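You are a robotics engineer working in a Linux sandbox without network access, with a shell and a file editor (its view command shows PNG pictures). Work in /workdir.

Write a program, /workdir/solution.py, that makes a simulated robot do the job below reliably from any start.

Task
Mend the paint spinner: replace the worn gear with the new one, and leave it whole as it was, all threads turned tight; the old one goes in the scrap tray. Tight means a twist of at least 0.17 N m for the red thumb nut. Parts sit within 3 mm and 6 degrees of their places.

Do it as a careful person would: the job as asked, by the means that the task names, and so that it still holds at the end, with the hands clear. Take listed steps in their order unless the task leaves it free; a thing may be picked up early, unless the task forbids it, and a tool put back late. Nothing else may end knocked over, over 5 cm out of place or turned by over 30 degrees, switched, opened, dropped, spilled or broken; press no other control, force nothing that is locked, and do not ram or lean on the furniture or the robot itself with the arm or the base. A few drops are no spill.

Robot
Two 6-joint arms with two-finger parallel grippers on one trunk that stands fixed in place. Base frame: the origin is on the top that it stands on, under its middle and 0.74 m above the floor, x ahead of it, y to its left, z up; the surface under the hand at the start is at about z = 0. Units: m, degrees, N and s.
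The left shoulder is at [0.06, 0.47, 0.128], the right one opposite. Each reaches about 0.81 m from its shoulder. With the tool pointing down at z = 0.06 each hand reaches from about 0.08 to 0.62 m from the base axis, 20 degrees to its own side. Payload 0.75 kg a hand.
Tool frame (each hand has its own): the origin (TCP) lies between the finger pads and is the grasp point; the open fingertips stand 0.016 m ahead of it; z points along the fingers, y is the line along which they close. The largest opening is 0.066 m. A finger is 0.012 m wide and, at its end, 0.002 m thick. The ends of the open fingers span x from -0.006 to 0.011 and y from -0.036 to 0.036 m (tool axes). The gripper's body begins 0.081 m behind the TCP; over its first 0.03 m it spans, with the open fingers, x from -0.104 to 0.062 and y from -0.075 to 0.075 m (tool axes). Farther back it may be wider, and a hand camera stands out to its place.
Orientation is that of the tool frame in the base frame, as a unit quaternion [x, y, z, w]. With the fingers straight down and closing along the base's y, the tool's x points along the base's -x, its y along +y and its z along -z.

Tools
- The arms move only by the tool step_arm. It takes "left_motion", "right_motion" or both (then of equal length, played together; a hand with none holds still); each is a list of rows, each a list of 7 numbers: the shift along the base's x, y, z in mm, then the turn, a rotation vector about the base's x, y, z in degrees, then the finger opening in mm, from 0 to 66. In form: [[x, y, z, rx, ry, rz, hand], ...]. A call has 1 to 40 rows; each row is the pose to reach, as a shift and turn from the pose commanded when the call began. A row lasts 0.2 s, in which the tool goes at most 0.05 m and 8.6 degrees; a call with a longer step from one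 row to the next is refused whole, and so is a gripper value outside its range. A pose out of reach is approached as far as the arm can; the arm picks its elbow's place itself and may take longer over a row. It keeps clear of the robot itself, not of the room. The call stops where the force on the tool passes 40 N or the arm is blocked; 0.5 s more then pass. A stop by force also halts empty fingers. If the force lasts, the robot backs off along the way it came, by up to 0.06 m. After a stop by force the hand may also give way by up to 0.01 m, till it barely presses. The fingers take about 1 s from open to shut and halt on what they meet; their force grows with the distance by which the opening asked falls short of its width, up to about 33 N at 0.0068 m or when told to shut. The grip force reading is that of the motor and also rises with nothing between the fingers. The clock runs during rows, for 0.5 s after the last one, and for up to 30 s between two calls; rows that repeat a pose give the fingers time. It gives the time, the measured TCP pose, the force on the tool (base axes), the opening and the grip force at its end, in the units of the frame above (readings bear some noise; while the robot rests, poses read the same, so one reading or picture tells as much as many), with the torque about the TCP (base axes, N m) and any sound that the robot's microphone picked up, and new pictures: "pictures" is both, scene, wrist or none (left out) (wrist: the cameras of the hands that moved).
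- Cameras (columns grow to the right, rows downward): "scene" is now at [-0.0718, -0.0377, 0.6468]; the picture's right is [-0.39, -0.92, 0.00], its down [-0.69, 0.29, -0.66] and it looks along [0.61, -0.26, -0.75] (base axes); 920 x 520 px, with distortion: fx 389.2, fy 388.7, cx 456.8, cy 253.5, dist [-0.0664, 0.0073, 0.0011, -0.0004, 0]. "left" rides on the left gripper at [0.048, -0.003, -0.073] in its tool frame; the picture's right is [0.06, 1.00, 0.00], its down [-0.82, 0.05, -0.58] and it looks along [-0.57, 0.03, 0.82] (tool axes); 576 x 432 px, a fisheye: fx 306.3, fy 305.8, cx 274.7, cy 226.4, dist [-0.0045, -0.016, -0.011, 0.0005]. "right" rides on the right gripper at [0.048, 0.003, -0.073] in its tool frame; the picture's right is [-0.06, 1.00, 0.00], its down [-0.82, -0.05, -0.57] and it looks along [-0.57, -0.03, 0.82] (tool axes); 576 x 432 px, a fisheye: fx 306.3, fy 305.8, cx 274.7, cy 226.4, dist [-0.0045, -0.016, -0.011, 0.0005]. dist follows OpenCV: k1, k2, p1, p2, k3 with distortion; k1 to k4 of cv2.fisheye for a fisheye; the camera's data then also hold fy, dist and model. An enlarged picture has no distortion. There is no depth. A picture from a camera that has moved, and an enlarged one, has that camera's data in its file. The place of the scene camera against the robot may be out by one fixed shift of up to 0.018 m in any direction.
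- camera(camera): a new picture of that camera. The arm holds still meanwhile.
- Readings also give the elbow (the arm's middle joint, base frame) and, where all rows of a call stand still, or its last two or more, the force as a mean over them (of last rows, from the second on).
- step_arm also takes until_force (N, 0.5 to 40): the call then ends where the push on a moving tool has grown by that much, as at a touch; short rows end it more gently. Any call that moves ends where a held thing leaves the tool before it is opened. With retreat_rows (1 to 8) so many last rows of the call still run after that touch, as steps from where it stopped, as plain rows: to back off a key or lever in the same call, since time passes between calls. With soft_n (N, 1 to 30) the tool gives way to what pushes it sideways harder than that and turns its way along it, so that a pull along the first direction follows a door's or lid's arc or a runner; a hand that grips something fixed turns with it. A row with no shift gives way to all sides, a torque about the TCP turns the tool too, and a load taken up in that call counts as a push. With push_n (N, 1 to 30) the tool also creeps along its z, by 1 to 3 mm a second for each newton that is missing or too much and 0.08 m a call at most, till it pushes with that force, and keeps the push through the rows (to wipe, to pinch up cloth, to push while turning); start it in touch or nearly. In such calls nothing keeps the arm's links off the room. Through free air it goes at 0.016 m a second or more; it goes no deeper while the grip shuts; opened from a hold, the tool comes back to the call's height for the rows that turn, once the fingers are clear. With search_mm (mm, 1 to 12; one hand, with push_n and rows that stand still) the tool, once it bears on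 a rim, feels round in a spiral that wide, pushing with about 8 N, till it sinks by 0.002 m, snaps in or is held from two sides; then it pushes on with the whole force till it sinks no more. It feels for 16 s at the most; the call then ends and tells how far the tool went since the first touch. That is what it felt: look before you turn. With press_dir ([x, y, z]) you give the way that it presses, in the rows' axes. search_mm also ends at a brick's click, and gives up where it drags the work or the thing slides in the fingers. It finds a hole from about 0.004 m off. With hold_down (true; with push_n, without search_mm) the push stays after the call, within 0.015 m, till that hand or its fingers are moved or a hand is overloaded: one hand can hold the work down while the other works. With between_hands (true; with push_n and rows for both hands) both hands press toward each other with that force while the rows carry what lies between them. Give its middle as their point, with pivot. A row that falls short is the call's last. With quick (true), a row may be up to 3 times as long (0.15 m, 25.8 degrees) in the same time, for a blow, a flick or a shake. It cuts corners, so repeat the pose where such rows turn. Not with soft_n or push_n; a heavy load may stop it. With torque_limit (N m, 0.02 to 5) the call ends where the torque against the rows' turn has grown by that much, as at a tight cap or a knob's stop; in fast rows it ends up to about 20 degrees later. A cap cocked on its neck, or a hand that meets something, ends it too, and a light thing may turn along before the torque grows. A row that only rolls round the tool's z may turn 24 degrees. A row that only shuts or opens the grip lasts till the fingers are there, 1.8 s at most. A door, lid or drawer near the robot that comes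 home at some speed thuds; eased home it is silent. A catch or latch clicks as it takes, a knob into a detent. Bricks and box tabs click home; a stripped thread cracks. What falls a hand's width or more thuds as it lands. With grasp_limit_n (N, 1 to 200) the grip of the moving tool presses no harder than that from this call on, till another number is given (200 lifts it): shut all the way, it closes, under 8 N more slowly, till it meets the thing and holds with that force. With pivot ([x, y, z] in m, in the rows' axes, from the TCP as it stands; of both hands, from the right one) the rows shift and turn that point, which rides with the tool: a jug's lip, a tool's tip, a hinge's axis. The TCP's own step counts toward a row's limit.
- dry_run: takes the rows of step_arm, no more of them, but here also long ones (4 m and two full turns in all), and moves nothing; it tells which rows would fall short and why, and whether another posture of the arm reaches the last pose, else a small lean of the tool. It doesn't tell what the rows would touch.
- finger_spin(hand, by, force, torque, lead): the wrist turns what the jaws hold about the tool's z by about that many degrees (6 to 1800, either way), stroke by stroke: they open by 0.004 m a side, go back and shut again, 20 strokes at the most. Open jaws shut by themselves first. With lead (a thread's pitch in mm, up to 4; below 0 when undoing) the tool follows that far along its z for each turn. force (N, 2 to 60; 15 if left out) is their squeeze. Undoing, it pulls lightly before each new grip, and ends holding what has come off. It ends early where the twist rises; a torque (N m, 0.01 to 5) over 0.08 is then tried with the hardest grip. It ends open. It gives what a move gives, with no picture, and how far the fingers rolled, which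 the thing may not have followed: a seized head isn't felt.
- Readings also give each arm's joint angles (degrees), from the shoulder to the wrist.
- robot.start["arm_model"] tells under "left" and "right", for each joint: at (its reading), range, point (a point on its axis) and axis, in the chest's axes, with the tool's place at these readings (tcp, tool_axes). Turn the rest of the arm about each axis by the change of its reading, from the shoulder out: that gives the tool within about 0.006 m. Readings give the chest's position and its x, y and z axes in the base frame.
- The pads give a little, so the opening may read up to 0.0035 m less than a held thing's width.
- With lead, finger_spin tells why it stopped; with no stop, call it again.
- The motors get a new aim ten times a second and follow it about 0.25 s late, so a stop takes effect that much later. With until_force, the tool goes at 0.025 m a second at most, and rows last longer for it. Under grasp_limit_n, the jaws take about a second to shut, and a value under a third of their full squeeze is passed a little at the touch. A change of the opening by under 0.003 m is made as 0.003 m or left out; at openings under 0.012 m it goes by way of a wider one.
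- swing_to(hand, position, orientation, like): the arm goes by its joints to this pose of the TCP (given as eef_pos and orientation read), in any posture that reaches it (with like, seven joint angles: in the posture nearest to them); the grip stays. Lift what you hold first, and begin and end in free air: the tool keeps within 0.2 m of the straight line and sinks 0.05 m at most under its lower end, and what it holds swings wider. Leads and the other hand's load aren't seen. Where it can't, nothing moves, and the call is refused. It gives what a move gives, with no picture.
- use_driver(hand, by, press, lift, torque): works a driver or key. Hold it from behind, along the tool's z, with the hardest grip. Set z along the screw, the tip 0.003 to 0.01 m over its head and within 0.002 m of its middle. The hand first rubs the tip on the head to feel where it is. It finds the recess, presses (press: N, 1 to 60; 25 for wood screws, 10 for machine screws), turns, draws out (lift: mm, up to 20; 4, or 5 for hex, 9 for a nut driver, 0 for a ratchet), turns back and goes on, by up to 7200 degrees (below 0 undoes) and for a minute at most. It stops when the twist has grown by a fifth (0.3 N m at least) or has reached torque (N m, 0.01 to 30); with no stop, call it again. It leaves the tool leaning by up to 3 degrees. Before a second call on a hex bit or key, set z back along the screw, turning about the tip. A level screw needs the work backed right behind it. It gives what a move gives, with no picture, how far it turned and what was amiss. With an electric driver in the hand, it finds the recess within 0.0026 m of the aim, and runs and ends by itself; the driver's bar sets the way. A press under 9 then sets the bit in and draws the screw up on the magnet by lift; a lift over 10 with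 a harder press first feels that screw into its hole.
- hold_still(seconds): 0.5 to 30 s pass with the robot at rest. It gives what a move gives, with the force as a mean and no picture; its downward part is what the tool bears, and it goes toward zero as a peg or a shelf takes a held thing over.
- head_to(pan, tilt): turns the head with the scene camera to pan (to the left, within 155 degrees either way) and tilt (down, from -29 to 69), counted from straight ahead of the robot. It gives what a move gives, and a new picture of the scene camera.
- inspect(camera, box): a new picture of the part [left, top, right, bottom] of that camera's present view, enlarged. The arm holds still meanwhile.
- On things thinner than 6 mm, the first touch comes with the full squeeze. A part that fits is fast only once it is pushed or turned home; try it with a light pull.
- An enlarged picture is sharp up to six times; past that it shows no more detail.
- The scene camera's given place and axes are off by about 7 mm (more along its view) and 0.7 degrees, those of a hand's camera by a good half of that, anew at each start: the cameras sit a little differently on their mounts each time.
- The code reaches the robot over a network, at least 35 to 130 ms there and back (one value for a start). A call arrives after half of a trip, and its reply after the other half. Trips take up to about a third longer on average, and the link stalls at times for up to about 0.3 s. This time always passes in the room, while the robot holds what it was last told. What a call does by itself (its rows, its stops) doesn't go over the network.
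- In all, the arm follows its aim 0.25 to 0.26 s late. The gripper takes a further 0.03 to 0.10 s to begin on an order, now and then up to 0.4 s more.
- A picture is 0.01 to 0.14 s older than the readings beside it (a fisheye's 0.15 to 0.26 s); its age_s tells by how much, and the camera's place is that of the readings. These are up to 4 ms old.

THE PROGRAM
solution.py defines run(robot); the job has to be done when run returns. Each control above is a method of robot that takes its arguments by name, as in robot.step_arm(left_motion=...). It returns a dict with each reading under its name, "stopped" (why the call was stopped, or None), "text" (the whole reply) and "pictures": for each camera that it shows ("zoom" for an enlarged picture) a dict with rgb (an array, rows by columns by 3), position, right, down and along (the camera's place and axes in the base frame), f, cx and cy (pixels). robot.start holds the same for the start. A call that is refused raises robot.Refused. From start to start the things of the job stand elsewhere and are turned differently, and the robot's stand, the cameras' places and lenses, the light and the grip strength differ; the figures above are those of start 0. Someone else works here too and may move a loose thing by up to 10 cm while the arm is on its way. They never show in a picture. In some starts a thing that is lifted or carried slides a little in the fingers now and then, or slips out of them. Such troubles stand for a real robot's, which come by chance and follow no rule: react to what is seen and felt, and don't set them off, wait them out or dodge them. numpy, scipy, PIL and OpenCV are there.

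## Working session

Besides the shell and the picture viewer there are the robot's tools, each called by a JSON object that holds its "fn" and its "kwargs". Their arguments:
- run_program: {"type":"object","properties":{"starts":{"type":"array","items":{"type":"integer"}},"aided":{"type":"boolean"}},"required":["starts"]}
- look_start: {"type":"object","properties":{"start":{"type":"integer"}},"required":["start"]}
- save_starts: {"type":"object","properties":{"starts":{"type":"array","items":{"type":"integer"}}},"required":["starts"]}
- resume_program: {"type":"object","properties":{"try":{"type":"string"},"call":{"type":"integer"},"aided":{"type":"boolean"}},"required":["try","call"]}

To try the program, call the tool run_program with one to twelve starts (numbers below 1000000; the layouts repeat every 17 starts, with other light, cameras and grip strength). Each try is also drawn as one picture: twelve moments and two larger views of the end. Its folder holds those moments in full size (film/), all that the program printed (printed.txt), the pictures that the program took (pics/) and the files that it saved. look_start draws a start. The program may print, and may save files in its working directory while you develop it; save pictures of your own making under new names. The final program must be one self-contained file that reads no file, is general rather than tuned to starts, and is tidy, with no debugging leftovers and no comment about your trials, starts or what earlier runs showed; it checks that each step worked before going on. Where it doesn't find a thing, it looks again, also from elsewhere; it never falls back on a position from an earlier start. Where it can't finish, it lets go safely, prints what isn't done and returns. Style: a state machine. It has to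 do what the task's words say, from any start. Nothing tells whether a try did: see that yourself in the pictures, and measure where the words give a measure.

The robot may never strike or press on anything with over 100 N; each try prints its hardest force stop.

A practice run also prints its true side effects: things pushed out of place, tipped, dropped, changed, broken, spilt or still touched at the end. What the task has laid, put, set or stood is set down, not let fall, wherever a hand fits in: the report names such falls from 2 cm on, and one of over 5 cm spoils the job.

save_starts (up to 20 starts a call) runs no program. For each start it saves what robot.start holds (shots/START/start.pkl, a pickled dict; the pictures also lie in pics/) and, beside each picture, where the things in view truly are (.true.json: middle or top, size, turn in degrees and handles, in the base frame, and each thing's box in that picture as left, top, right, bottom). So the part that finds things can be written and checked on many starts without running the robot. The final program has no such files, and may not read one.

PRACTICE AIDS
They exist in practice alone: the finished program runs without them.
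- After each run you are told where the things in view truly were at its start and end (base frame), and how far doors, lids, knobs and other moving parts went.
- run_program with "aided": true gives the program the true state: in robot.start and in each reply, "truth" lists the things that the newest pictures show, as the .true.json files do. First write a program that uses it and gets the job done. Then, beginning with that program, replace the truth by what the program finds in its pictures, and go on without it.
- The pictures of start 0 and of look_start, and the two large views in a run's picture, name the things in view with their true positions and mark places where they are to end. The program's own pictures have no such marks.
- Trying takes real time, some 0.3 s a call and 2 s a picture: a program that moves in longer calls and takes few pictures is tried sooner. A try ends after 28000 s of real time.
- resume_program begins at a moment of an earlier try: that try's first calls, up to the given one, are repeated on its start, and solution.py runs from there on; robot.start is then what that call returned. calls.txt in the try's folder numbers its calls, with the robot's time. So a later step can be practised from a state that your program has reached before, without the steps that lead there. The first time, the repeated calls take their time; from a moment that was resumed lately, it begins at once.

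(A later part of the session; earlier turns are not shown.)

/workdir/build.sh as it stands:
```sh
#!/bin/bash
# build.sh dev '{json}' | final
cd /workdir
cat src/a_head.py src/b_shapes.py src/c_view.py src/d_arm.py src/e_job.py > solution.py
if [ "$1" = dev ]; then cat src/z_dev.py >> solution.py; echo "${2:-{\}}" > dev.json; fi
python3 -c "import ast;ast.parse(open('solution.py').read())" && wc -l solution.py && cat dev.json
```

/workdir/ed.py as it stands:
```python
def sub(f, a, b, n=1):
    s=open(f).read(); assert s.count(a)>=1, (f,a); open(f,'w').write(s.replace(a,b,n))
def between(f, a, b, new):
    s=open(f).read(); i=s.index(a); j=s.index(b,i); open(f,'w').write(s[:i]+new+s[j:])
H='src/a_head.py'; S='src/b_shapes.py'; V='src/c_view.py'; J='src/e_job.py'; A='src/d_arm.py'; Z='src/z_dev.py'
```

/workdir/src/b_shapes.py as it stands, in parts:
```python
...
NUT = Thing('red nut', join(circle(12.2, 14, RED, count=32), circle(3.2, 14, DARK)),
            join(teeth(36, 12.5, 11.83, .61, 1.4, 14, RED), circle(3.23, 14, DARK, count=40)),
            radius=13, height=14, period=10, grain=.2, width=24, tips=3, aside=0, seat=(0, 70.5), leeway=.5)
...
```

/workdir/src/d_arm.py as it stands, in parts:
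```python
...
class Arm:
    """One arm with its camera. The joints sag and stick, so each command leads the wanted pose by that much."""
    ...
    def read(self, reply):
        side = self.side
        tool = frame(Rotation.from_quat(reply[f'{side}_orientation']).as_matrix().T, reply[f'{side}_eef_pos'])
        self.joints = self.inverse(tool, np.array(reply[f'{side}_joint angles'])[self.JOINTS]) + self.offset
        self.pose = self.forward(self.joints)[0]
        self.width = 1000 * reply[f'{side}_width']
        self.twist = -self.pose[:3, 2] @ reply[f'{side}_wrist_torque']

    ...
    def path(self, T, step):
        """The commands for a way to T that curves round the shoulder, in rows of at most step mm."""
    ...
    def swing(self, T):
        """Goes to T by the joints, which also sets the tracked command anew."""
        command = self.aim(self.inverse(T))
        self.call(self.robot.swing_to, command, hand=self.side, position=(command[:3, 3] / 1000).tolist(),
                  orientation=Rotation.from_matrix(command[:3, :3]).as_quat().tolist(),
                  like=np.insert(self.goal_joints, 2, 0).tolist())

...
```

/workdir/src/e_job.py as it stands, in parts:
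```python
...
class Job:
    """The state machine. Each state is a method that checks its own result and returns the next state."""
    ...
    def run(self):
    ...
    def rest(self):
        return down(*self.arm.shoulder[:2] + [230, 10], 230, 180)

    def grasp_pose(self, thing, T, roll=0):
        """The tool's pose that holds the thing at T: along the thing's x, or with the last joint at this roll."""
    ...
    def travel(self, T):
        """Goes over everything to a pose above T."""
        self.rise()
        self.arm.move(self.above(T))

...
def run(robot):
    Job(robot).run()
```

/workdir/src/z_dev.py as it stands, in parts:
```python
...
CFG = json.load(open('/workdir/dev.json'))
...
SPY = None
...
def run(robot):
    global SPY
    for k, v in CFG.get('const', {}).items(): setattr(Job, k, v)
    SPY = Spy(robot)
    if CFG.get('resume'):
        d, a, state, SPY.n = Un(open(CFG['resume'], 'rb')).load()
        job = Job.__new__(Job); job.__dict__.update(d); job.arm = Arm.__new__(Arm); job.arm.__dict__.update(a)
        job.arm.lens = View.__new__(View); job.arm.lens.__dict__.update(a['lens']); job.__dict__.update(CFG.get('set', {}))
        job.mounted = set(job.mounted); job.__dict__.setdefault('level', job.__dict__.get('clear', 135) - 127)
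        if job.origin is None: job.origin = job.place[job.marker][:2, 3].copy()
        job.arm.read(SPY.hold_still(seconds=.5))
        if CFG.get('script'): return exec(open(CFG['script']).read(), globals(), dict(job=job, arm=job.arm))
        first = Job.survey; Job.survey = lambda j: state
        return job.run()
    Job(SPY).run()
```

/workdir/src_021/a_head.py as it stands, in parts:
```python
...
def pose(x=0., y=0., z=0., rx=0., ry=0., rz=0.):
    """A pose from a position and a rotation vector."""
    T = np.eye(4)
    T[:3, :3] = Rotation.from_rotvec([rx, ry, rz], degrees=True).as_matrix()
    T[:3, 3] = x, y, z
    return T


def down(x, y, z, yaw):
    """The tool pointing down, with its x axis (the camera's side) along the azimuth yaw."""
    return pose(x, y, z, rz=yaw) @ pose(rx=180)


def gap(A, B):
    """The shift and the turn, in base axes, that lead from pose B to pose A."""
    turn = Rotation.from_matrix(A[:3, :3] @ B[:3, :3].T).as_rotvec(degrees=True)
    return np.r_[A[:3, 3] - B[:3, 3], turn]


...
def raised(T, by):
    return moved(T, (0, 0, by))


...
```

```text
truly, at the end (base frame, m): paint spinner base middle [0.357, -0.027, 0.049], turned -78.0 degrees; new gear middle [0.364, -0.06, 0.036], turned 168.0 degrees; orange gear bridge middle [0.357, -0.027, 0.053], turned -78.0 degrees; grey platter middle [0.358, -0.026, 0.068], turned -18.0 degrees; red thumb nut middle [0.357, -0.027, 0.085], turned 27.0 degrees; worn gear middle [0.314, -0.327, 0.023], turned -153.0 degrees; spinner scrap top [0.313, -0.327, 0.012], turned 4.0 degrees; scrap tray middle [0.313, -0.327, 0.021], turned 4.0 degrees; brown work board middle [0.322, -0.083, 0.004], turned -87.0 degrees
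05  0.29  0.88] w 22.4 F [2.0, 3.5, 2.2] q7 132.8 tw 0.40
[499 752s]     roll [304.7 -50.8  97. ] e [-0.28 -0.79  0.23 -0.13  0.4   1.01] w 22.4 F [2.8, 2.4, 2.3] q7 135.6 tw 0.43
[500 753s]     roll [304.6 -50.7  97. ] e [-0.38 -0.69  0.24 -0.04  0.36  0.91] w 22.4 F [2.5, 3.2, 0.6] q7 138.7 tw 0.51
[502 755s]     grip [304.6 -50.7  97. ] e [-0.01 -0.   -0.01 -0.16 -0.01 -0.16] w 44.3 F [0.2, 1.5, -0.1] q7 139.0 tw -0.01
[503 757s]     move [304.3 -49.9 136.3] e [-0.25  0.73  1.89  0.08  0.1  -0.14] w 44.3 F [0.7, 0.1, -1.4]
[504 757s]   see platter m 1.00 [304.5 -50.1  58.2] tilt [0. 0.] yaw -71.0 d [-0.3 -0.2  0.1] 0.1s
[505 757s]   see red nut m 0.93 [304.5 -50.1  78.8] tilt [ 0.1 -0.1] yaw -72.8 d [-0.3  0.1 -0.8] 0.2s
The nut has taken a twist of 0.31 N m.
[505 757s] STATE PUT_BACK  real 2631
[507 763s]     move [307.  -46.8 133.9] e [ 1.18  1.06 -0.53 -0.29  0.13 -0.2 ] w 44.3 F [4.5, 8.6, 2.4]
[508 763s]   see platter m 1.00 [304.6 -50.2  58. ] tilt [0. 0.] yaw -71.0 d [ 0.1 -0.1 -0.2] 0.1s
[509 765s]     move [305.6 -48.7 135.3] e [ 0.17  0.23  0.91 -0.15  0.08  0.01] w 53.2 F [0.4, 0.1, -1.3]
[510 768s]     settle [306.5 -47.1 101.8] e [-0.04  0.1  -0.29 -0.13  0.1  -0.  ] w 53.2 F [1.5, 1.4, -0.9]
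[511 768s]   see platter m 1.00 [304.6 -50.2  57.9] tilt [0.1 0. ] yaw -70.9 d [-0.  -0.  -0.1] 0.1s
[512 770s]     press [305.7 -48.   85.6] e [-0.25  0.2   0.12  0.04  0.02 -0.02] w 53.2 F [-2.0, -3.5, 1.6]
[513 771s]     press [305.5 -48.8  83.8] e [-0.41 -0.51 -0.57 -0.35  0.2  -0.02] w 53.2 F [-3.0, -4.8, 0.9]
[515 773s]     grip [304.7 -50.1  83.8] e [-0.8  -1.3  -0.01 -0.26  0.25  0.  ] w 31.3 F [0.3, 0.1, 0.2] q7 3.9 tw 0.04
[516 775s]     press [328.8 -32.2  83. ] e [-25.06   9.04  -0.8   -0.77   1.74   1.93] w 30.8 F [-18.0, -14.4, 2.1]
[517 776s]     press [358.9 -20.7  83. ] e [-23.98  11.63  -0.79  -0.59   1.66   2.26] w 30.8 F [-18.3, -13.5, -0.3]
[519 779s]     grip [358.5 -20.9  83. ] e [-0.4  -0.2  -0.01 -0.32  0.35  0.01] w 52.7 F [-2.3, -3.3, -0.2] q7 -2.2 tw 0.01
[520 781s]     move [359.3 -19.9 136.4] e [ 0.39  0.79  1.99  0.14 -0.1   0.  ] w 52.7 F [2.6, 3.5, 0.8]
[521 782s]     move [360.4 -19.3 133.8] e [ 0.12  0.94 -0.58 -0.03 -0.1   0.08] w 52.7 F [6.9, 8.2, 3.0]
[522 782s]   see platter m 1.00 [357.1 -23.5  57.9] tilt [-0.1 -0. ] yaw -78.1 d [-1.1 -2.5  0.8] 0.4s
[522 782s] STATE LEAVE  real 2747
[523 788s]     move [ 290.3 -458.4  229.1] e [ 0.19  1.47 -0.95  0.03  0.38 -0.  ] w 52.7 F [3.9, 1.9, 0.1]
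The spinner is mended.

start 58: the program ran to its end; ended at 790 s after 550 calls; force stops 0; side effects: none; picture: runs/024_start58/film.png
truly, at the start (base frame, m): paint spinner base middle [0.361, 0.034, 0.049], turned -102.0 degrees; new gear middle [0.402, -0.108, 0.019], turned -93.0 degrees; grey platter middle [0.361, 0.034, 0.068], turned -102.0 degrees; red thumb nut middle [0.361, 0.034, 0.085], turned -102.0 degrees; spinner scrap top [0.273, -0.183, 0.012], turned 12.0 degrees; scrap tray middle [0.273, -0.183, 0.021], turned 12.0 degrees; brown work board middle [0.337, -0.05, 0.004], turned -91.0 degrees; leaflet middle [0.631, -0.05, 0.133], turned -90.0 degrees
truly, at the end (base frame, m): paint spinner base middle [0.367, 0.029, 0.049], turned -106.0 degrees; new gear middle [0.357, -0.003, 0.036], turned -66.0 degrees; orange gear bridge middle [0.366, 0.03, 0.053], turned -106.0 degrees; grey platter middle [0.367, 0.03, 0.068], turned -106.0 degrees; red thumb nut middle [0.367, 0.029, 0.085], turned -67.0 degrees; worn gear middle [0.274, -0.184, 0.023], turned -131.0 degrees; spinner scrap top [0.273, -0.183, 0.012], turned 12.0 degrees; scrap tray middle [0.273, -0.183, 0.021], turned 12.0 degrees; brown work board middle [0.338, -0.05, 0.004], turned -91.0 degrees
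 [ 0.3   0.19  0.76 -0.03 -0.06 -0.24] w 44.5 F [-0.2, -3.9, -1.2]
[528 757s]   see platter m 1.00 [263.6  -5.7  55.8] tilt [-0.1 -0. ] yaw -107.0 d [ 0.5 -0.1 -0. ] 0.1s
[529 757s]   see red nut m 0.96 [262.9  -5.6  76.5] tilt [-0.1 -0.1] yaw -105.0 d [ 0.7  0.9 -1.7] 0.2s
The nut has taken a twist of 0.29 N m.
[529 757s] STATE PUT_BACK  real 2759
[530 762s]     move [264.8  -1.7 132.6] e [0.41 1.8  0.13 0.09 0.05 0.02] w 44.5 F [5.0, 10.3, 2.5]
[531 762s]   see platter m 1.00 [263.1  -5.3  55.8] tilt [-0.  0.] yaw -106.9 d [-0.5  0.4 -0. ] 0.1s
[532 764s]     move [256.3 -16.7 132.2] e [-0.02  0.36  1.43  0.44  0.24 -0.13] w 53.4 F [0.7, 1.1, -1.6]
[533 768s]     settle [263.7  -3.2 101.8] e [0.43 1.53 1.75 0.44 0.25 0.04] w 53.4 F [1.2, 4.6, 0.7]
[534 768s]   see platter m 0.97 [263.1  -5.7  55.8] tilt [ 0.1 -0. ] yaw -106.9 d [-0.  -0.4  0. ] 0.1s
[535 769s]     press [263.   -6.   84.9] e [ 0.2  -0.18  1.27  0.21  0.21  0.08] w 53.4 F [-1.3, -3.3, 1.3]
[536 770s]     press [262.6  -7.1  80.9] e [-0.13 -1.08 -0.38 -0.09  0.33  0.  ] w 53.4 F [-1.2, -5.1, 0.4]
[538 772s]     grip [262.3  -7.6  80.7] e [-0.31 -0.48 -0.19 -0.11  0.22 -0.14] w 30.6 F [3.2, 5.0, 1.1] q7 7.8 tw -0.01
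[539 774s]     press [288.5  12.1  80.4] e [-23.35   7.21  -0.57  -0.56   1.49   1.9 ] w 30.9 F [-14.7, -12.7, 1.7]
[540 776s]     press [315.   28.7  80.1] e [-24.94   7.46  -0.84  -0.42   1.59   2.22] w 30.9 F [-16.2, -16.6, 1.4]
[541 777s]     press [340.1  42.1  80. ] e [-29.01   9.53  -0.9   -0.58   1.56   2.3 ] w 30.9 F [-18.3, -17.6, 1.2]
[542 778s]     press [344.8  43.9  80.1] e [-34.88  13.7   -0.82  -0.44   1.69   2.78] w 30.9 F [-19.1, -17.6, 2.3]
[543 779s]     press [344.8  43.7  80. ] e [-36.19  15.47  -0.92  -0.38   1.6    2.77] w 30.9 F [-2.4, 13.6, 2.2]
[544 780s]     press [351.   42.5  80.2] e [-36.6   17.91  -0.72   0.01   1.63   2.85] w 30.9 F [-15.4, -8.9, -3.2]
[546 781s]     grip [351.   41.8  80.2] e [-0.01 -0.65  0.04  0.6  -0.27 -0.32] w 52.7 F [6.3, 10.5, 2.1] q7 -3.6 tw 0.09
[547 783s]     move [349.9  40.3 135.7] e [-1.13 -2.11  3.19  0.11  0.05 -0.12] w 52.7 F [-1.8, -4.1, -1.3]
[548 784s]     move [346.   28.3 133.6] e [ 0.39 -2.53  2.96 -0.13 -0.17 -0.36] w 52.7 F [-0.9, -3.5, -1.5]
[549 784s]   see platter m 1.00 [361.   38.2  56. ] tilt [-0.  0.] yaw -104.8 d [ 9.8 -6.2  0.7] 0.4s
[549 784s] STATE LEAVE  real 2933
[550 790s]     move [ 291.5 -459.9  232. ] e [ 1.21  0.18  2.01 -0.06  0.08 -0.36] w 52.7 F [3.7, 0.1, 1.4]
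The spinner is mended.

start 43: the program ran to its end; ended at 800 s after 535 calls; force stops 0; side effects: none; picture: runs/024_start43/film.png
truly, at the start (base frame, m): paint spinner base middle [0.377, 0.034, 0.049], turned -76.0 degrees; new gear middle [0.352, -0.132, 0.019], turned 94.0 degrees; grey platter middle [0.377, 0.034, 0.068], turned -76.0 degrees; red thumb nut middle [0.377, 0.034, 0.085], turned -76.0 degrees; spinner scrap top [0.249, -0.232, 0.012], turned -21.0 degrees; scrap tray middle [0.249, -0.232, 0.021], turned -21.0 degrees; brown work board middle [0.328, -0.039, 0.004], turned -94.0 degrees; leaflet middle [0.617, -0.047, 0.133], turned -90.0 degrees
truly, at the end (base frame, m): paint spinner base middle [0.37, 0.033, 0.049], turned -77.0 degrees; new gear middle [0.377, -0.001, 0.036], turned 151.0 degrees; orange gear bridge middle [0.37, 0.032, 0.053], turned -77.0 degrees; grey platter middle [0.37, 0.033, 0.068], turned 13.0 degrees; red thumb nut middle [0.37, 0.033, 0.085], turned 14.0 degrees; worn gear middle [0.249, -0.233, 0.023], turned -132.0 degrees; spinner scrap top [0.249, -0.232, 0.012], turned -21.0 degrees; scrap tray middle [0.249, -0.232, 0.021], turned -21.0 degrees; brown work board middle [0.328, -0.039, 0.004], turned -94.0 degrees
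.51 -0.07 -0.17  1.08] w 22.2 F [2.5, 5.3, -0.3] q7 121.1 tw 0.41
[513 766s]     grip [288.9 -19.9  99.1] e [ 0.  -0.   0.1  0.  -0.  -0.1] w 44.1 F [2.2, 3.3, -1.7] q7 121.2 tw -0.00
[514 767s]     move [288.5 -21.6 139.9] e [-0.35 -1.62  4.44  0.04 -0.17 -0.16] w 44.1 F [-1.9, -3.8, -2.0]
[515 767s]   see platter m 0.95 [289.8 -21.5  59.3] tilt [-0.1  0. ] yaw -80.6 d [ 0.2 -1.   0.2] 0.2s
[516 767s]   see red nut m 0.92 [289.7 -21.4  79.8] tilt [-0. -0.] yaw -76.4 d [ 0.  -0.9 -1.4] 0.3s
The nut has taken a twist of 0.26 N m.
[516 767s] STATE PUT_BACK  real 2898
[517 773s]     move [291.1 -19.7 140.9] e [ 0.39 -0.44  5.44  0.26 -0.36 -0.16] w 44.1 F [0.3, -0.4, 0.0]
[518 773s]   see platter m 0.80 [289.8 -21.3  58.9] tilt [-0.1  0.3] yaw -80.5 d [-0.   0.2 -0.4] 0.1s
[519 775s]     move [282.1 -34.5 138.5] e [ 0.98 -0.42  5.17  0.22 -0.23 -0.04] w 53.0 F [-0.6, -2.7, -0.9]
[520 779s]     settle [290.5 -21.9 105.8] e [ 0.83 -0.81  2.68 -0.16 -0.21 -0.05] w 53.0 F [2.0, 3.9, -0.9]
[521 779s]   see platter m 0.92 [289.9 -20.3  59.5] tilt [0.  0.1] yaw -80.5 d [0.1 1.  0.6] 0.2s
[522 780s]     press [289.9 -22.2  89.9] e [ 0.69 -0.15  2.66  0.11 -0.33 -0.06] w 53.0 F [-1.4, -3.0, 1.1]
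[523 781s]     press [288.5 -23.6  83.7] e [-0.53 -1.27  0.18 -0.43  0.15 -0.11] w 53.0 F [-3.6, -7.8, -1.6]
[525 784s]     grip [287.5 -23.6  83.6] e [-0.99 -0.   -0.12 -0.12  0.21 -0.05] w 30.4 F [0.2, 0.5, 0.9] q7 8.2 tw -0.06
[526 786s]     press [315.   -4.7  83.2] e [-20.3    6.16  -0.47  -0.74   1.09   1.45] w 30.4 F [-14.7, -13.7, -0.1]
[527 787s]     press [342.3  11.9  83.4] e [-21.33   6.16  -0.34  -1.15   1.37   1.59] w 30.4 F [-16.8, -17.1, 1.3]
[528 789s]     press [371.4  27.7  83.3] e [-21.3    8.67  -0.47  -0.54   1.07   1.72] w 30.8 F [-15.6, -15.7, 0.3]
[529 790s]     press [374.7  28.4  83.6] e [-30.22  12.45  -0.13  -0.64   1.52   2.25] w 30.8 F [-19.5, -16.7, 0.2]
[531 792s]     grip [374.1  27.8  83.6] e [-0.6  -0.6  -0.   -0.18  0.02  0.19] w 52.6 F [3.4, 5.6, -0.7] q7 -2.2 tw 0.11
[532 794s]     move [374.7  29.  139.6] e [-0.03  0.63  4.2   0.44 -0.24  0.09] w 52.6 F [6.0, 9.8, 2.2]
[533 795s]     move [369.9  19.4 137.9] e [ 0.4   0.73  4.37  0.2  -0.42  0.21] w 52.6 F [2.7, 3.5, 0.7]
[534 795s]   see platter m 0.90 [376.   30.2  58.9] tilt [-0.1  0.1] yaw -77.6 d [-0.4 -1.3 -0.5] 0.2s
[534 795s] STATE LEAVE  real 3055
[535 800s]     move [ 289.8 -460.7  233.3] e [-0.17 -0.73  3.33 -0.03 -0.16 -0.31] w 52.6 F [-1.1, 0.2, -1.5]
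The spinner is mended.
```

```bash
cd /workdir; for s in 4 13 51 69 63 41 67 32 65 48 58 43; do echo "== $s: $(grep -v '^\[' runs/024_start$s/printed.txt | grep -v 'twist\|mended' | tr '\n' ';')"; done; awk '/STATE PICK red nut/{n++} n>=2' runs/024_start65/printed.txt | cut -c1-190 | head -70
```

```text
== 4: 
== 13: 
== 51: FIT: the new gear missed its pin;
== 69: 
== 63: 
== 41: PICK: stopped in row 6 (right hand): the held thing left the tool; the commanded pose is now the measured one;PICK: the new gear is not where it should be;
== 67: FIT: the new gear missed its pin;FIT: the new gear missed its pin;
== 32: FIT: the platter missed its pin;FIT: the platter missed its pin;
== 65: PICK: the red nut is not where it should be;PICK: the hand does not come to rest on its mark;PICK: the hand does not come to rest on its mark;PICK: the hand does not come to rest on its mark;PICK: the hand does not come to rest on its mark;PICK: the hand does not come to rest on its mark;PICK: the hand does not come to rest on its mark;PICK: stopped in row 5 (right hand): the force on the tool passed its limit at 40 N (the readings are from after the stop); the commanded pose is now the measured one;PICK: the hand does not come to rest on its mark;Not done: fit the red nut, tighten the nut, put the spinner back.;
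== 48: PICK: the black gear is not where it should be;
== 58: 
== 43: 
[358 527s] STATE PICK red nut real 1795
[359 530s]     move [314.3 -48.  136. ] e [ 0.34  0.29  1.77  0.45 -0.29  0.06] w 53.8 F [2.0, 4.3, 1.4]
[360 530s]   see platter m 0.91 [312.3 -50.6  57.7] tilt [0.1 0. ] yaw -81.5 d [-0.4 -0.1 -0. ] 0.2s
[361 533s]     move [112.3 -27.5 135.3] e [ 0.16  1.18  1.05  0.39 -0.02 -0.02] w 53.8 F [1.8, 8.6, 1.6]
[362 533s]   see red nut m 0.96 [111.5 -29.8   1. ] tilt [0.2 0.6] yaw -89.7 d [-0.7  0.1 -0.4] 0.2s
[363 534s]     move [111.1 -28.4 135.1] e [-0.8  -0.05  0.86  0.05  0.28 -0.11] w 47.7 F [-0.8, 0.2, -1.3]
[364 538s]     settle [112.2 -25.7  36.4] e [ 0.23  0.08 -0.61  0.17 -0.13  0.26] w 47.7 F [-0.3, 2.8, -1.4]
[365 538s]   see red nut m 0.10 [112.  -31.3   1.8] tilt [0.7 2.2] yaw -90.5 d [ 0.5 -1.5  0.8] 1.1s
PICK: the red nut is not where it should be
[365 538s] STATE RECOVER red nut real 1819
[367 541s]     grip [111.7 -25.6  36.5] e [-0.5   0.1   0.11  0.01  0.16  0.  ] w 65.6 F [-0.4, 1.0, -0.8] q7 -0.4 tw -0.07
[368 543s]     move [112.2 -26.6 135.7] e [-0.02 -0.85  1.54  0.17  0.08  0.25] w 65.6 F [-0.8, -4.2, -1.7]
[369 544s] STATE PICK red nut real 1828
[370 547s]     move [316.  -49.2 135. ] e [ 2.26 -0.83  0.77  0.36 -0.29 -0.49] w 65.6 F [3.9, 7.4, 1.3]
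[371 547s]   see platter m 0.89 [312.5 -50.7  57.6] tilt [0.  0.1] yaw -81.4 d [ 0.2 -0.1 -0.2] 0.2s
[372 550s]     move [110.2 -28.4 136.5] e [-1.71 -0.07  2.26  0.35 -0.06  0.05] w 65.6 F [-0.4, 3.9, 0.0]
[373 550s]   see red nut m 0.04 [130.7  -3.9  23.5] tilt [0.2 0.6] yaw -84.6 d [19.2 25.9 22.6] 1.9s
[374 557s]     move [ 288.3 -460.   229.9] e [-1.56 -0.15 -0.14 -0.06 -0.12 -0.1 ] w 65.6 F [0.2, 0.6, -1.4]
[377 565s]     move [ 66.5  38.9 137.2] e [-2.53 -1.28  2.96  0.06  0.04  0.11] w 65.6 F [-0.2, -10.3, -2.9]
[378 565s]   see red nut m 0.94 [73.4 35.9  0.4] tilt [-0.2  0.2] yaw -85.5 d [ 4.4 -4.3 -0.6] 0.5s
[379 567s]     move [ 72.1  36.2 134.8] e [-0.83 -0.06  0.55  0.05  0.11 -0.19] w 46.1 F [-0.8, 3.9, -0.4]
[380 568s]     settle [72.3 38.9 51. ] e [-1.2  -0.33 14.58 -0.25  0.08 -0.11] w 46.1 F [-0.3, 1.4, 3.2]
[381 568s]   see red nut m 0.96 [73.6 36.   0.2] tilt [0.2 0.1] yaw -85.4 d [ 0.1  0.2 -0.1] 0.3s
[382 570s]     settle [75.1 39.  46.2] e [ 1.36 -0.46  9.91 -0.31 -0.15 -0.45] w 46.1 F [-0.7, 1.9, 3.4]
[383 571s]     settle [75.2 38.9 46. ] e [ 1.46 -0.56  9.72 -0.38 -0.07 -0.45] w 46.1 F [0.5, 1.4, 4.7]
[384 571s]     settle [75.3 38.8 45.8] e [ 1.56 -0.66  9.52 -0.38 -0.07 -0.45] w 46.1 F [-0.8, 0.5, 3.0]
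[385 572s]     settle [75.3 38.7 45.6] e [ 1.56 -0.76  9.32 -0.38 -0.07 -0.45] w 46.1 F [-0.4, 0.0, 3.7]
[386 573s]     settle [75.4 38.6 45.5] e [ 1.66 -0.86  9.22 -0.38 -0.07 -0.45] w 46.1 F [0.5, 0.2, 2.7]
[387 574s]     settle [75.5 38.5 45.3] e [ 1.77 -0.96  9.02 -0.38 -0.07 -0.45] w 46.1 F [-0.4, 0.5, 3.0]
[388 574s]     settle [75.5 38.4 45.2] e [ 1.76 -1.06  8.91 -0.55 -0.07 -0.45] w 46.1 F [-0.1, 0.1, 3.0]
[389 575s]     settle [75.6 38.3 45. ] e [ 1.86 -1.16  8.71 -0.55 -0.07 -0.45] w 46.1 F [0.3, 0.1, 2.7]
[390 576s]     settle [75.7 38.2 44.8] e [ 1.96 -1.26  8.51 -0.55 -0.07 -0.45] w 46.1 F [0.0, 0.3, 1.7]
[391 577s]     settle [75.8 38.1 44.7] e [ 2.07 -1.36  8.41 -0.55 -0.07 -0.45] w 46.1 F [-0.3, -0.2, 2.4]
[392 578s]     settle [75.9 38.  44.5] e [ 2.17 -1.46  8.21 -0.55 -0.07 -0.45] w 46.1 F [-0.4, -0.4, 2.3]
[393 579s]     settle [75.9 37.9 44.4] e [ 2.17 -1.55  8.11 -0.62  0.01 -0.45] w 46.1 F [-0.9, -0.9, 2.3]
[394 580s]     settle [75.9 37.8 44.3] e [ 2.17 -1.65  8.01 -0.62  0.01 -0.45] w 46.1 F [-1.4, 0.5, 1.4]
[395 581s]     settle [76.  37.7 44.1] e [ 2.27 -1.75  7.81 -0.62  0.01 -0.45] w 46.1 F [0.4, 0.0, 1.5]
[396 582s]     settle [76.1 37.6 44. ] e [ 2.37 -1.85  7.71 -0.62  0.01 -0.45] w 46.1 F [-0.6, -0.5, 2.8]
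[397 583s]     settle [76.2 37.6 43.7] e [ 2.47 -1.85  7.4  -0.71 -0.06 -0.53] w 46.1 F [-0.3, -0.4, 2.4]
[398 584s]     settle [76.2 37.6 43.6] e [ 2.47 -1.85  7.3  -0.71 -0.06 -0.53] w 46.1 F [-0.4, 0.3, 1.2]
[399 585s]     settle [76.3 37.5 43.4] e [ 2.57 -1.95  7.1  -0.71 -0.07 -0.53] w 46.1 F [-0.5, -0.6, 1.7]
[400 586s]     settle [76.3 37.5 43.3] e [ 2.57 -1.95  7.   -0.71 -0.07 -0.53] w 46.1 F [-0.2, -0.5, 2.1]
PICK: the hand does not come to rest on its mark
[400 586s] STATE RECOVER red nut real 1922
[402 588s]     grip [86.8 32.2 44.7] e [10.51 -5.24  1.44 -1.53 -0.04 -0.87] w 65.6 F [1.3, -7.2, -2.2] q7 -0.3 tw -0.01
[403 590s]     move [ 80.6  40.3 132.4] e [ 4.34  2.84 -1.84 -1.37  0.16 -0.14] w 65.9 F [0.3, 9.8, 0.9]
[404 591s] STATE PICK red nut real 1935
[405 594s]     move [302.  -42.5 105.9] e [-11.82   5.93 -28.29  -1.39   1.41   3.08] w 65.9 F [1.8, 0.5, -0.8]
[406 594s]   see platter m 0.98 [312.4 -50.8  58. ] tilt [0.  0.1] yaw -81.5 d [-0.1 -0.1  0.4] 0.1s
[407 597s]     move [ 56.9  36.  105.6] e [-17.13  -0.27 -28.57  -1.92   0.72   3.82] w 65.9 F [-0.2, 7.5, 1.3]
[408 597s]   see red nut m 0.92 [73.4 35.8  0. ] tilt [0.2 0.1] yaw -85.4 d [-0.2 -0.2 -0.2] 0.2s
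[409 600s]     move [ 56.9  35.2 103.5] e [-17.01  -0.82 -30.67  -1.94   0.69   3.71] w 45.1 F [-0.1, 7.4, -0.1]
[410 600s]     settle [57.1 34.3 83.2] e [-16.48  -4.94  47.14  -3.54   0.67   3.58] w 45.1 F [-1.1, 0.4, 3.0]
[411 600s]   see red nut m 0.97 [73.3 35.7  0.5] tilt [0.1 0.1] yaw -85.4 d [-0.1 -0.1  0.4] 0.2s
[412 602s]     settle [57.6 33.1 80.1] e [-15.82  -6.04  43.6   -3.68   0.62   3.5 ] w 45.1 F [0.4, 3.1, 1.3]
[413 603s]     settle [58.3 30.9 80.1] e [-15.12  -8.24  43.57  -4.26   0.41   2.7 ] w 45.1 F [-1.0, -2.1, 1.5]
[414 604s]     settle [59.3 30.1 79.1] e [-14.12  -9.03  42.56  -4.58   0.59   2.21] w 45.1 F [-0.1, -3.9, 0.7]
[415 605s]     settle [60.8 29.5 77.4] e [-12.62  -9.63  40.84  -4.83   0.36   1.8 ] w 44.8 F [-1.3, 1.5, 3.2]
[416 606s]     settle [62.  28.3 75.8] e [-11.41 -10.82  39.23  -5.16   0.37   1.39] w 45.1 F [-0.5, 0.9, 3.3]
[417 607s]     settle [63.8 26.9 73.6] e [ -9.6  -12.21  37.11  -5.4    0.29   1.23] w 45.1 F [0.8, 0.4, 2.6]
[418 608s]     settle [65.  25.6 71.8] e [ -8.4  -13.51  35.3   -5.65   0.23   0.74] w 45.1 F [-0.6, 0.5, 2.7]
[419 609s]     settle [66.3 24.7 69.7] e [ -7.09 -14.4   33.19  -5.97   0.24   0.57] w 45.1 F [0.9, -0.1, 3.3]
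[420 610s]     settle [67.6 22.7 68.1] e [ -5.79 -16.4   31.56  -6.54   0.17   0.41] w 44.8 F [-1.3, -4.0, 1.9]
[421 611s]     settle [68.8 22.  65.9] e [ -4.59 -17.09  29.36  -6.7    0.17   0.32] w 44.8 F [0.3, -0.4, 2.7]
[422 612s]     settle [70.1 19.8 63.5] e [ -3.28 -19.28  26.94  -7.11   0.27  -0.01] w 44.8 F [0.3, -0.7, 2.7]
[423 613s]     settle [70.4 19.4 63.4] e [ -2.97 -19.68  26.85  -7.18   0.35  -0.17] w 44.8 F [-0.1, 1.4, 3.6]
[424 614s]     settle [70.4 19.3 63.1] e [ -2.98 -19.78  26.54  -7.35   0.35  -0.17] w 44.8 F [-0.4, 1.8, 3.0]
[425 615s]     settle [71.3 18.5 62.2] e [ -2.07 -20.58  25.62  -7.51   0.2   -0.17] w 44.8 F [-0.9, -3.7, 1.2]
[426 616s]     settle [71.3 18.6 62.1] e [ -2.07 -20.57  25.53  -7.59   0.28  -0.17] w 44.8 F [-0.2, -4.2, 1.5]
[427 617s]     settle [71.5 18.7 61.8] e [ -1.87 -20.38  25.22  -7.51   0.2   -0.17] w 45.1 F [0.4, 2.8, 3.6]
```

View /workdir/runs/024_start65/film.png

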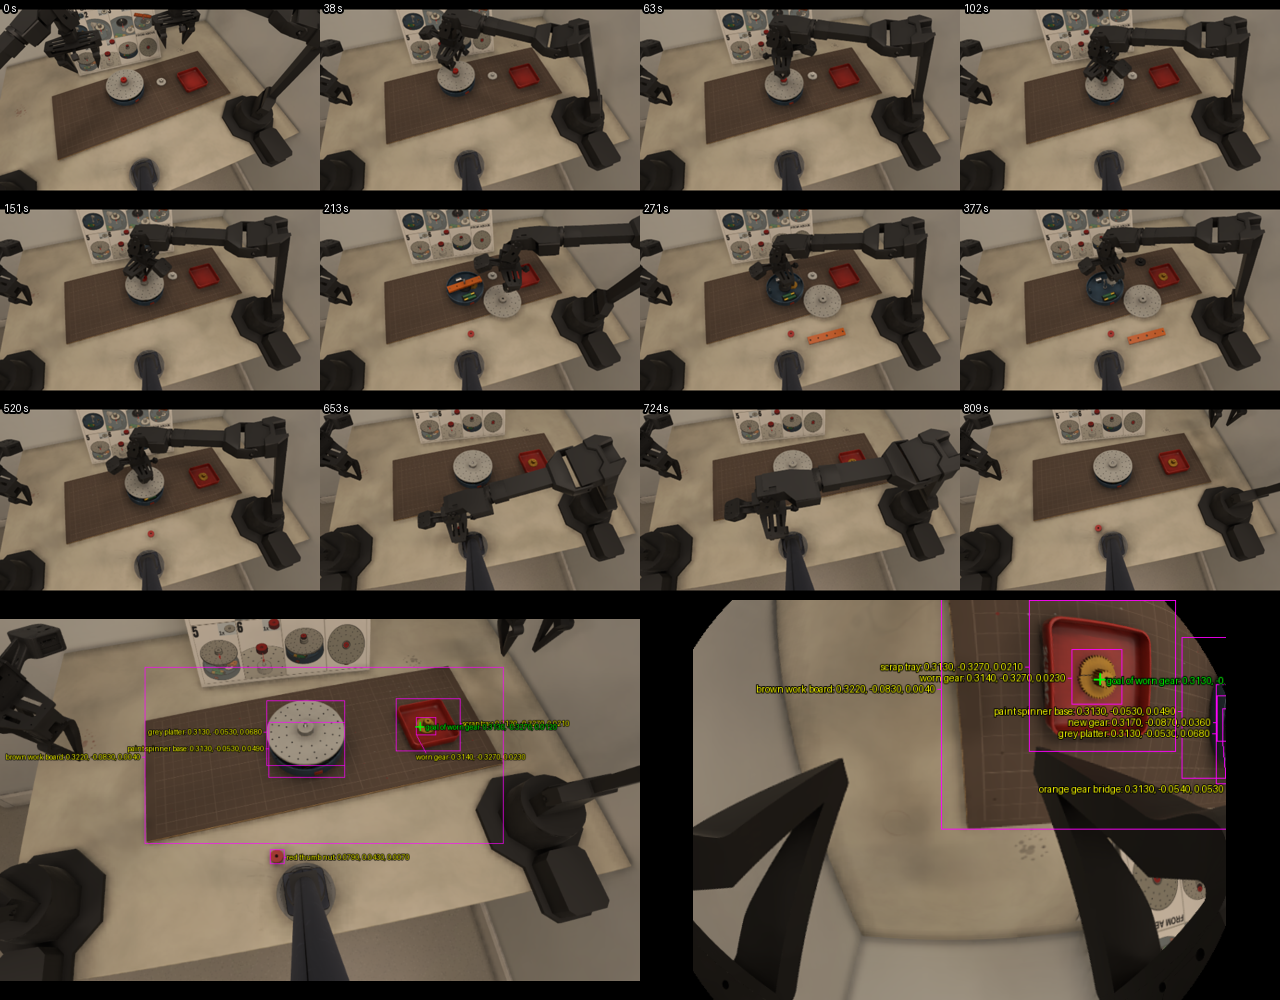

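```bash
cd /workdir && for s in 51 67 32; do echo "== $s"; grep -B9 -A0 "missed its pin" runs/024_start$s/printed.txt | cut -c1-160; done; echo; grep -h -B3 -A12 "held thing left" runs/024_start41/printed.txt | cut -c1-200 | head -40
```

```text
== 51
[235 395s]   see spinner m 0.58 [299.7 -76.9   6.6] tilt [-0.1 -0.1] yaw -96.8 d [-0.2  0.2 -0. ] 2.6s
[236 402s]     settle [ 296.8 -109.2   85. ] e [ 0.36 -0.45  0.4  -0.28  0.12 -0.09] w 14.0 F [2.0, 3.0, -1.7]
[237 402s]   see new gear m 0.89 [ 296.7 -110.2   60.5] tilt [-0.6 -0.7] yaw -96.9 d [-0.  0. -0.] 0.3s
[237 402s]   hold [ 1.3  0.2 24.5] tilt [-0.1 -0.2] yaw 1.8
[238 402s]   see spinner m 0.59 [299.6 -77.    6.6] tilt [ 0.1 -0. ] yaw -96.9 d [-0.1 -0.1  0. ] 2.4s
[239 406s]     press [ 297.2 -107.9   77.2] e [ 1.72  2.33  7.53  1.08 -0.62 -0.09] w 14.0 F [-3.8, -6.0, 8.1]
[240 407s]     press [ 297.9 -107.3   76.1] e [ 2.73  3.41 10.45  1.37 -0.91 -0.08] w 13.6 F [-3.4, -5.7, 11.7]
[241 407s]   see new gear m 0.87 [ 297.5 -109.5   52.6] tilt [0.4 4.3] yaw -96.8 d [-0.2 -1.   1. ] 0.3s
[241 407s]   hold [ 2.4  0.3 23.5] tilt [4.5 0.1] yaw 1.7
FIT: the new gear missed its pin
== 67
[247 393s]     settle [296.8 -52.6  83.5] e [-0.04  1.07 -1.23 -0.01  0.05 -0.18] w 14.3 F [2.4, 5.3, 0.7]
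[248 396s]     settle [296.1 -54.   83.7] e [-0.75 -0.33 -1.03 -0.34  0.19 -0.01] w 14.3 F [-0.7, -0.1, -0.8]
[249 396s]   see new gear m 0.92 [296.3 -55.4  58.8] tilt [-0.2 -0.6] yaw -78.5 d [-0.  0. -0.] 0.3s
[249 396s]   hold [ 1.6  0.1 24.8] tilt [-0.3 -0.2] yaw -3.9
[250 396s]   see spinner m 0.58 [289.6 -22.6   6.5] tilt [-0. -0.] yaw -79.4 d [-0.1  0.   0. ] 2.5s
[251 401s]     press [296.9 -53.1  77.1] e [ 0.84  1.94  7.27  0.96 -0.63 -0.02] w 14.3 F [-2.5, -5.9, 7.8]
[252 402s]     press [297.  -52.9  77. ] e [ 1.19  2.58 11.2   1.3  -0.79 -0.02] w 14.3 F [-2.9, -3.5, 12.1]
[253 402s]   see new gear m 0.93 [297.  -54.6  52.2] tilt [ 0.4 -0. ] yaw -78.3 d [-0.1 -0.1  0.1] 0.3s
[253 402s]   hold [ 1.6  0.2 24.7] tilt [-0.1  0.2] yaw -4.1
FIT: the new gear missed its pin
--
[276 456s]     settle [295.3 -55.2  83. ] e [-0.75 -1.46 -1.58 -0.17  0.07  0.05] w 14.3 F [-2.5, -3.6, -1.7]
[277 460s]     settle [296.2 -54.3  84. ] e [ 0.14 -0.55 -0.58 -0.35  0.22  0.13] w 14.3 F [-2.3, -3.5, -2.4]
[278 460s]   see new gear m 0.94 [296.6 -55.7  59.3] tilt [-0.3 -0.5] yaw -79.1 d [ 0. -0.  0.] 0.3s
[278 460s]   hold [ 1.6  0.2 24.7] tilt [-0.1  0.1] yaw 4.0
[279 460s]   see spinner m 0.61 [289.7 -22.7   6.2] tilt [ 0.1 -0. ] yaw -79.4 d [ 0.  -0.  -0.2] 2.6s
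[280 464s]     press [296.7 -52.6  77.1] e [ 1.45  2.55  7.69  1.23 -0.68  0.12] w 14.3 F [-1.6, -4.4, 8.1]
[281 465s]     press [296.8 -52.4  77. ] e [ 1.8   3.2  11.61  1.56 -0.85  0.12] w 14.3 F [-3.0, -6.2, 12.4]
[282 465s]   see new gear m 0.96 [297.2 -54.1  52.5] tilt [0.  0.2] yaw -79.0 d [-0.1 -0.2  0.2] 0.3s
[282 465s]   hold [ 1.8  0.3 24.5] tilt [0.4 0.5] yaw 3.9
FIT: the new gear missed its pin
== 32
[339 542s]   see platter m 0.89 [285.8 -33.6 105.9] tilt [ 0.7 -1. ] yaw -124.0 d [-0.  0. -0.] 0.2s
[339 542s]   hold [ 2.9  0.  25.3] tilt [-0.3 -0.3] yaw -0.2
[340 546s]     settle [287.1 -28.4 117.3] e [ 0.23 -0.25 -1.86 -0.16 -0.05  0.2 ] w 31.6 F [1.3, 2.6, -1.1]
[341 546s]   see platter m 0.92 [285.2 -30.   91.9] tilt [ 0.1 -2.1] yaw -123.6 d [ 0. -0.  0.] 0.2s
[341 546s]   hold [ 2.9 -0.  25.3] tilt [-0.3 -0.3] yaw -0.2
[342 548s]     press [286.6 -28.4 111.6] e [-0.05  0.19  7.51  0.8  -0.49 -0.22] w 31.6 F [-4.1, -9.1, 5.7]
[343 548s]     press [286.6 -28.4 111.6] e [ 0.05  0.37 11.51  1.21 -0.7  -0.22] w 31.6 F [-4.7, -7.6, 9.8]
[344 548s]   see platter m 0.90 [284.6 -30.2  86.4] tilt [ 0.5 -1.5] yaw -124.0 d [-0.   0.   0.1] 0.2s
[344 548s]   hold [ 2.9  0.  25.2] tilt [-0.3 -0.2] yaw -0.2
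FIT: the platter missed its pin
--
[350 557s]   hold [ 2.9  0.  25.2] tilt [-0.3 -0.2] yaw -0.2
[351 561s]     settle [285.7 -27.5 121.2] e [-1.15  0.69  2.23  0.18 -0.07 -0.09] w 31.6 F [2.7, 6.1, 0.7]
[352 564s]     settle [286.5 -28.8 118.3] e [-0.35 -0.68 -0.74 -0.17  0.13 -0.1 ] w 31.6 F [1.2, 3.6, -1.6]
[353 564s]   see platter m 0.89 [284.6 -30.4  93. ] tilt [ 0.2 -2. ] yaw -123.9 d [-0.  0. -0.] 0.2s
[353 564s]   hold [ 2.9  0.  25.2] tilt [-0.3 -0.2] yaw -0.2
[354 566s]     press [286.8 -28.7 111.4] e [ 0.18 -0.13  7.41  0.65 -0.26 -0.1 ] w 31.6 F [-3.1, -7.1, 6.1]
[355 567s]     press [286.9 -28.6 111.3] e [ 0.37  0.16 11.32  0.9  -0.42 -0.1 ] w 31.6 F [-5.4, -9.7, 11.1]
[356 567s]   see platter m 0.88 [284.7 -30.6  86.2] tilt [ 0.7 -1.2] yaw -123.9 d [-0.   0.   0.1] 0.2s
[356 567s]   hold [ 2.9  0.  25.1] tilt [-0.3 -0.2] yaw -0.2
FIT: the platter missed its pin

[204 328s]   see worn gear m 0.75 [250.5 -38.8  23.2] tilt [ 0.1 -0.2] yaw -101.3 d [ 0.  -0.3  0.1] 0.3s
[205 330s]     press [250.3 -36.3  48. ] e [-0.67 -0.27 -0.25 -0.1  -0.06 -0.07] w 36.1 F [-3.1, -5.7, 0.9]
[207 333s]     grip [250.6 -36.9  46.8] e [ 0.3  -0.68 -1.21 -0.3   0.19  0.  ] w 14.3 F [-0.7, -0.8, 0.6] q7 -12.5 tw -0.08
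[208 335s] !! step_arm stopped in row 6 (right hand): the held thing left the tool; the commanded pose is now the measured one [] {}
[208 335s]     move [250.6 -36.8  74.9] e [0. 0. 0. 0. 0. 0.] w 0.0 F [0.4, -0.5, 0.3]
PICK: stopped in row 6 (right hand): the held thing left the tool; the commanded pose is now the measured one
[208 335s] STATE RECOVER worn gear real 1088
[210 337s]     grip [251.5 -34.8  77. ] e [ 0.91  1.99  2.13  0.54 -0.29  0.  ] w 22.1 F [1.8, 3.2, -4.0] q7 -12.4 tw -0.01
[211 339s]     move [252.6 -33.7 141.4] e [ 1.99  3.12  9.22  1.19 -0.87  0.13] w 22.1 F [-0.3, 0.2, -0.5]
[212 340s] STATE PICK worn gear real 1095
[213 341s]     move [251.8 -34.5 130.8] e [ 0.98  1.81 -1.33  0.18 -0.13  0.08] w 22.1 F [3.0, 4.8, -0.1]
[214 341s]   see worn gear m 0.76 [250.5 -38.3  24.1] tilt [ 0.1 -0.2] yaw -107.8 d [ 0.2 -0.1  2.2] 0.2s
[215 343s]     move [251.  -34.4 131. ] e [-0.57  1.9  -1.19 -0.    0.16  0.04] w 36.1 F [1.8, 4.0, 0.7]
[216 346s]     settle [250.9 -34.8  64.9] e [-1.56 -1.42 -2.28 -0.27  0.05  0.  ] w 36.1 F [-1.3, -1.8, -1.6]
[217 346s]   see worn gear m 0.75 [250.5 -39.   23. ] tilt [-0.1 -0.1] yaw -107.9 d [-0.  -0.7 -1.1] 0.3s
[218 350s]     settle [252.6 -34.7  65.1] e [ 0.2  -0.57 -0.99 -0.1  -0.11  0.1 ] w 36.1 F [0.7, 0.4, -2.1]
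[219 350s]   see worn gear m 0.77 [250.6 -38.7  23.1] tilt [-0.1 -0.2] yaw -107.9 d [0.1 0.3 0.2] 0.3s
[220 352s]     press [250.4 -36.6  46.6] e [-0.91 -0.03 -1.61 -0.02  0.18 -0.12] w 36.1 F [-3.0, -7.5, 0.7]
```

```bash
cd /workdir && cp -r src src_024 && python3 - <<'E'
import sys; sys.path.insert(0,'.')
from ed import *
sub(Z,"    Job(SPY).run()","    job = Job(SPY)\n    if CFG.get('script'): return exec(open(CFG['script']).read(), dict(globals(), job=job, arm=job.arm))\n    job.run()")
sub(Z,"exec(open(CFG['script']).read(), globals(), dict(job=job, arm=job.arm))","exec(open(CFG['script']).read(), dict(globals(), job=job, arm=job.arm))")
E
cat > s1.py <<'E'
Arm(job.robot, 'left').swing(down(250, 330, 220, 150))
arm.swing(job.rest())
job.level = 0
G = job.grasp_pose(NUT, pose(73, 36, 0))
job.travel(G)
def dry(*P):
    rows = [[*map(float, gap(T, arm.command)), 46.] for T in P]
    return job.robot.dry_run(right_motion=rows)
r = dry(raised(G, 60), raised(G, 30), G)
print({k: v for k, v in r.items() if k != 'pictures'})
r = dry(raised(G, 80))
print({k: v for k, v in r.items() if k != 'pictures'})
rows = [[0, 0, -20. * k, 0, 0, 0, 46.] for k in range(1, 6)] + [[0, 0, -100., 0, 0, 0, 46.]] * 5
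r = job.robot.step_arm(right_motion=rows)
print({k: v for k, v in r.items() if k != 'pictures'})
r = job.robot.step_arm(right_motion=[[0, 0, 0, 0, 0, 0, 46.]] * 3)
print(r['text'])
job.robot.head_to(pan=0., tilt=69.)
E
./build.sh dev '{"script":"/workdir/s1.py"}'
```

```text
1251 solution.py
{"script":"/workdir/s1.py"}
```

{"fn": "run_program", "kwargs": {"starts": [65]}}

```text
start 65: the program ran to its end; ended at 14 s after 9 calls; force stops 0; side effects: none; picture: runs/025_start65/film.png
truly, at the start (base frame, m): paint spinner base middle [0.363, -0.027, 0.049], turned -69.0 degrees; new gear middle [0.356, -0.191, 0.019], turned 104.0 degrees; grey platter middle [0.363, -0.027, 0.068], turned -69.0 degrees; red thumb nut middle [0.363, -0.027, 0.085], turned -69.0 degrees; spinner scrap top [0.313, -0.328, 0.012], turned 4.0 degrees; scrap tray middle [0.313, -0.328, 0.021], turned 4.0 degrees; brown work board middle [0.322, -0.083, 0.004], turned -87.0 degrees; leaflet middle [0.617, -0.044, 0.133], turned -93.0 degrees
truly, at the end (base frame, m): paint spinner base middle [0.363, -0.027, 0.049], turned -69.0 degrees; new gear middle [0.356, -0.191, 0.019], turned 104.0 degrees; grey platter middle [0.363, -0.027, 0.068], turned -69.0 degrees; red thumb nut middle [0.363, -0.027, 0.085], turned -69.0 degrees; spinner scrap top [0.313, -0.328, 0.012], turned 4.0 degrees; brown work board middle [0.322, -0.083, 0.004], turned -87.0 degrees; scrap tray middle [0.313, -0.328, 0.021], turned 4.0 degrees
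4, 0.006, 0.009]\nright_ft_force: [0.7, 1.3, 3.8]\nright_wrist_torque: [-0.1, 0.08, 0.13]\nright_width: 0.0461\nright_gripper_force: 0.1\nright_joint angles: [88.7, 32.6, 0.0, 71.6, -0.2, 74.6, -0.1]\nright_elbow: [0.0651, -0.2579, 0.3492]\nright hand out of reach, approached as far as the arm can: row 4 (row 4: the arm would meet the robot's body; short by 0.019 m and 0.0 degrees)\nright joints allow a turn about the tool's z of: [170.0, -80.0]\nchest position: [-0.0001, 0.0001, 0.1281]\nchest axes: [[1.0, 0.0, 0.0], [0.0, 1.0, 0.0], [0.0, 0.0, 1.0]]\nhead pan, tilt: [-20.4, 58.1]", 'clock': 11.9, 'left_eef_pos': [0.2494, 0.3303, 0.2195], 'left_orientation': [0.259, 0.966, -0.001, 0.0], 'left_ft_force': [1.6, -3.7, 1.2], 'left_wrist_torque': [0.05, 0.01, 0.06], 'left_width': 0.0659, 'left_gripper_force': 0.1, 'left_joint angles': [36.3, -23.4, 0.0, 114.9, 0.1, 88.5, 6.2], 'left_elbow': [0.0079, 0.508, 0.4271], 'right_eef_pos': [0.0715, 0.0365, 0.075], 'right_orientation': [-0.7, 0.714, 0.006, 0.009], 'right_ft_force': [0.7, 1.3, 3.8], 'right_wrist_torque': [-0.1, 0.08, 0.13], 'right_width': 0.0461, 'right_gripper_force': 0.1, 'right_joint angles': [88.7, 32.6, 0.0, 71.6, -0.2, 74.6, -0.1], 'right_elbow': [0.0651, -0.2579, 0.3492], 'right hand out of reach, approached as far as the arm can': "row 4 (row 4: the arm would meet the robot's body; short by 0.019 m and 0.0 degrees)", "right joints allow a turn about the tool's z of": [170.0, -80.0], 'chest position': [-0.0001, 0.0001, 0.1281], 'chest axes': [[1.0, 0.0, 0.0], [0.0, 1.0, 0.0], [0.0, 0.0, 1.0]], 'head pan, tilt': [-20.4, 58.1]}
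clock: 13.1
left_eef_pos: [0.2493, 0.3304, 0.2194]
left_orientation: [0.259, 0.966, -0.001, 0.0]
left_ft_force: [1.7, -3.2, 0.6]
left_mean force: [2.21, -3.25, 1.67]
left_wrist_torque: [0.06, -0.02, 0.11]
left_width: 0.0659
left_gripper_force: 0.1
left_joint angles: [36.3, -23.4, 0.0, 114.9, 0.1, 88.5, 6.2]
left_elbow: [0.0079, 0.508, 0.4271]
right_eef_pos: [0.0718, 0.0369, 0.0744]
right_orientation: [-0.699, 0.715, 0.006, 0.009]
right_ft_force: [0.1, 0.7, 3.0]
right_mean force: [0.32, 0.85, 3.17]
right_wrist_torque: [-0.07, 0.08, 0.1]
right_width: 0.0461
right_gripper_force: 0.1
right_joint angles: [88.7, 32.7, 0.0, 71.6, -0.2, 74.5, 0.0]
right_elbow: [0.0649, -0.2581, 0.3479]
right joints allow a turn about the tool's z of: [170.0, -80.0]
chest position: [-0.0001, 0.0001, 0.1281]
chest axes: [[1.0, 0.0, 0.0], [0.0, 1.0, 0.0], [0.0, 0.0, 1.0]]
head pan, tilt: [-20.4, 58.1]
```

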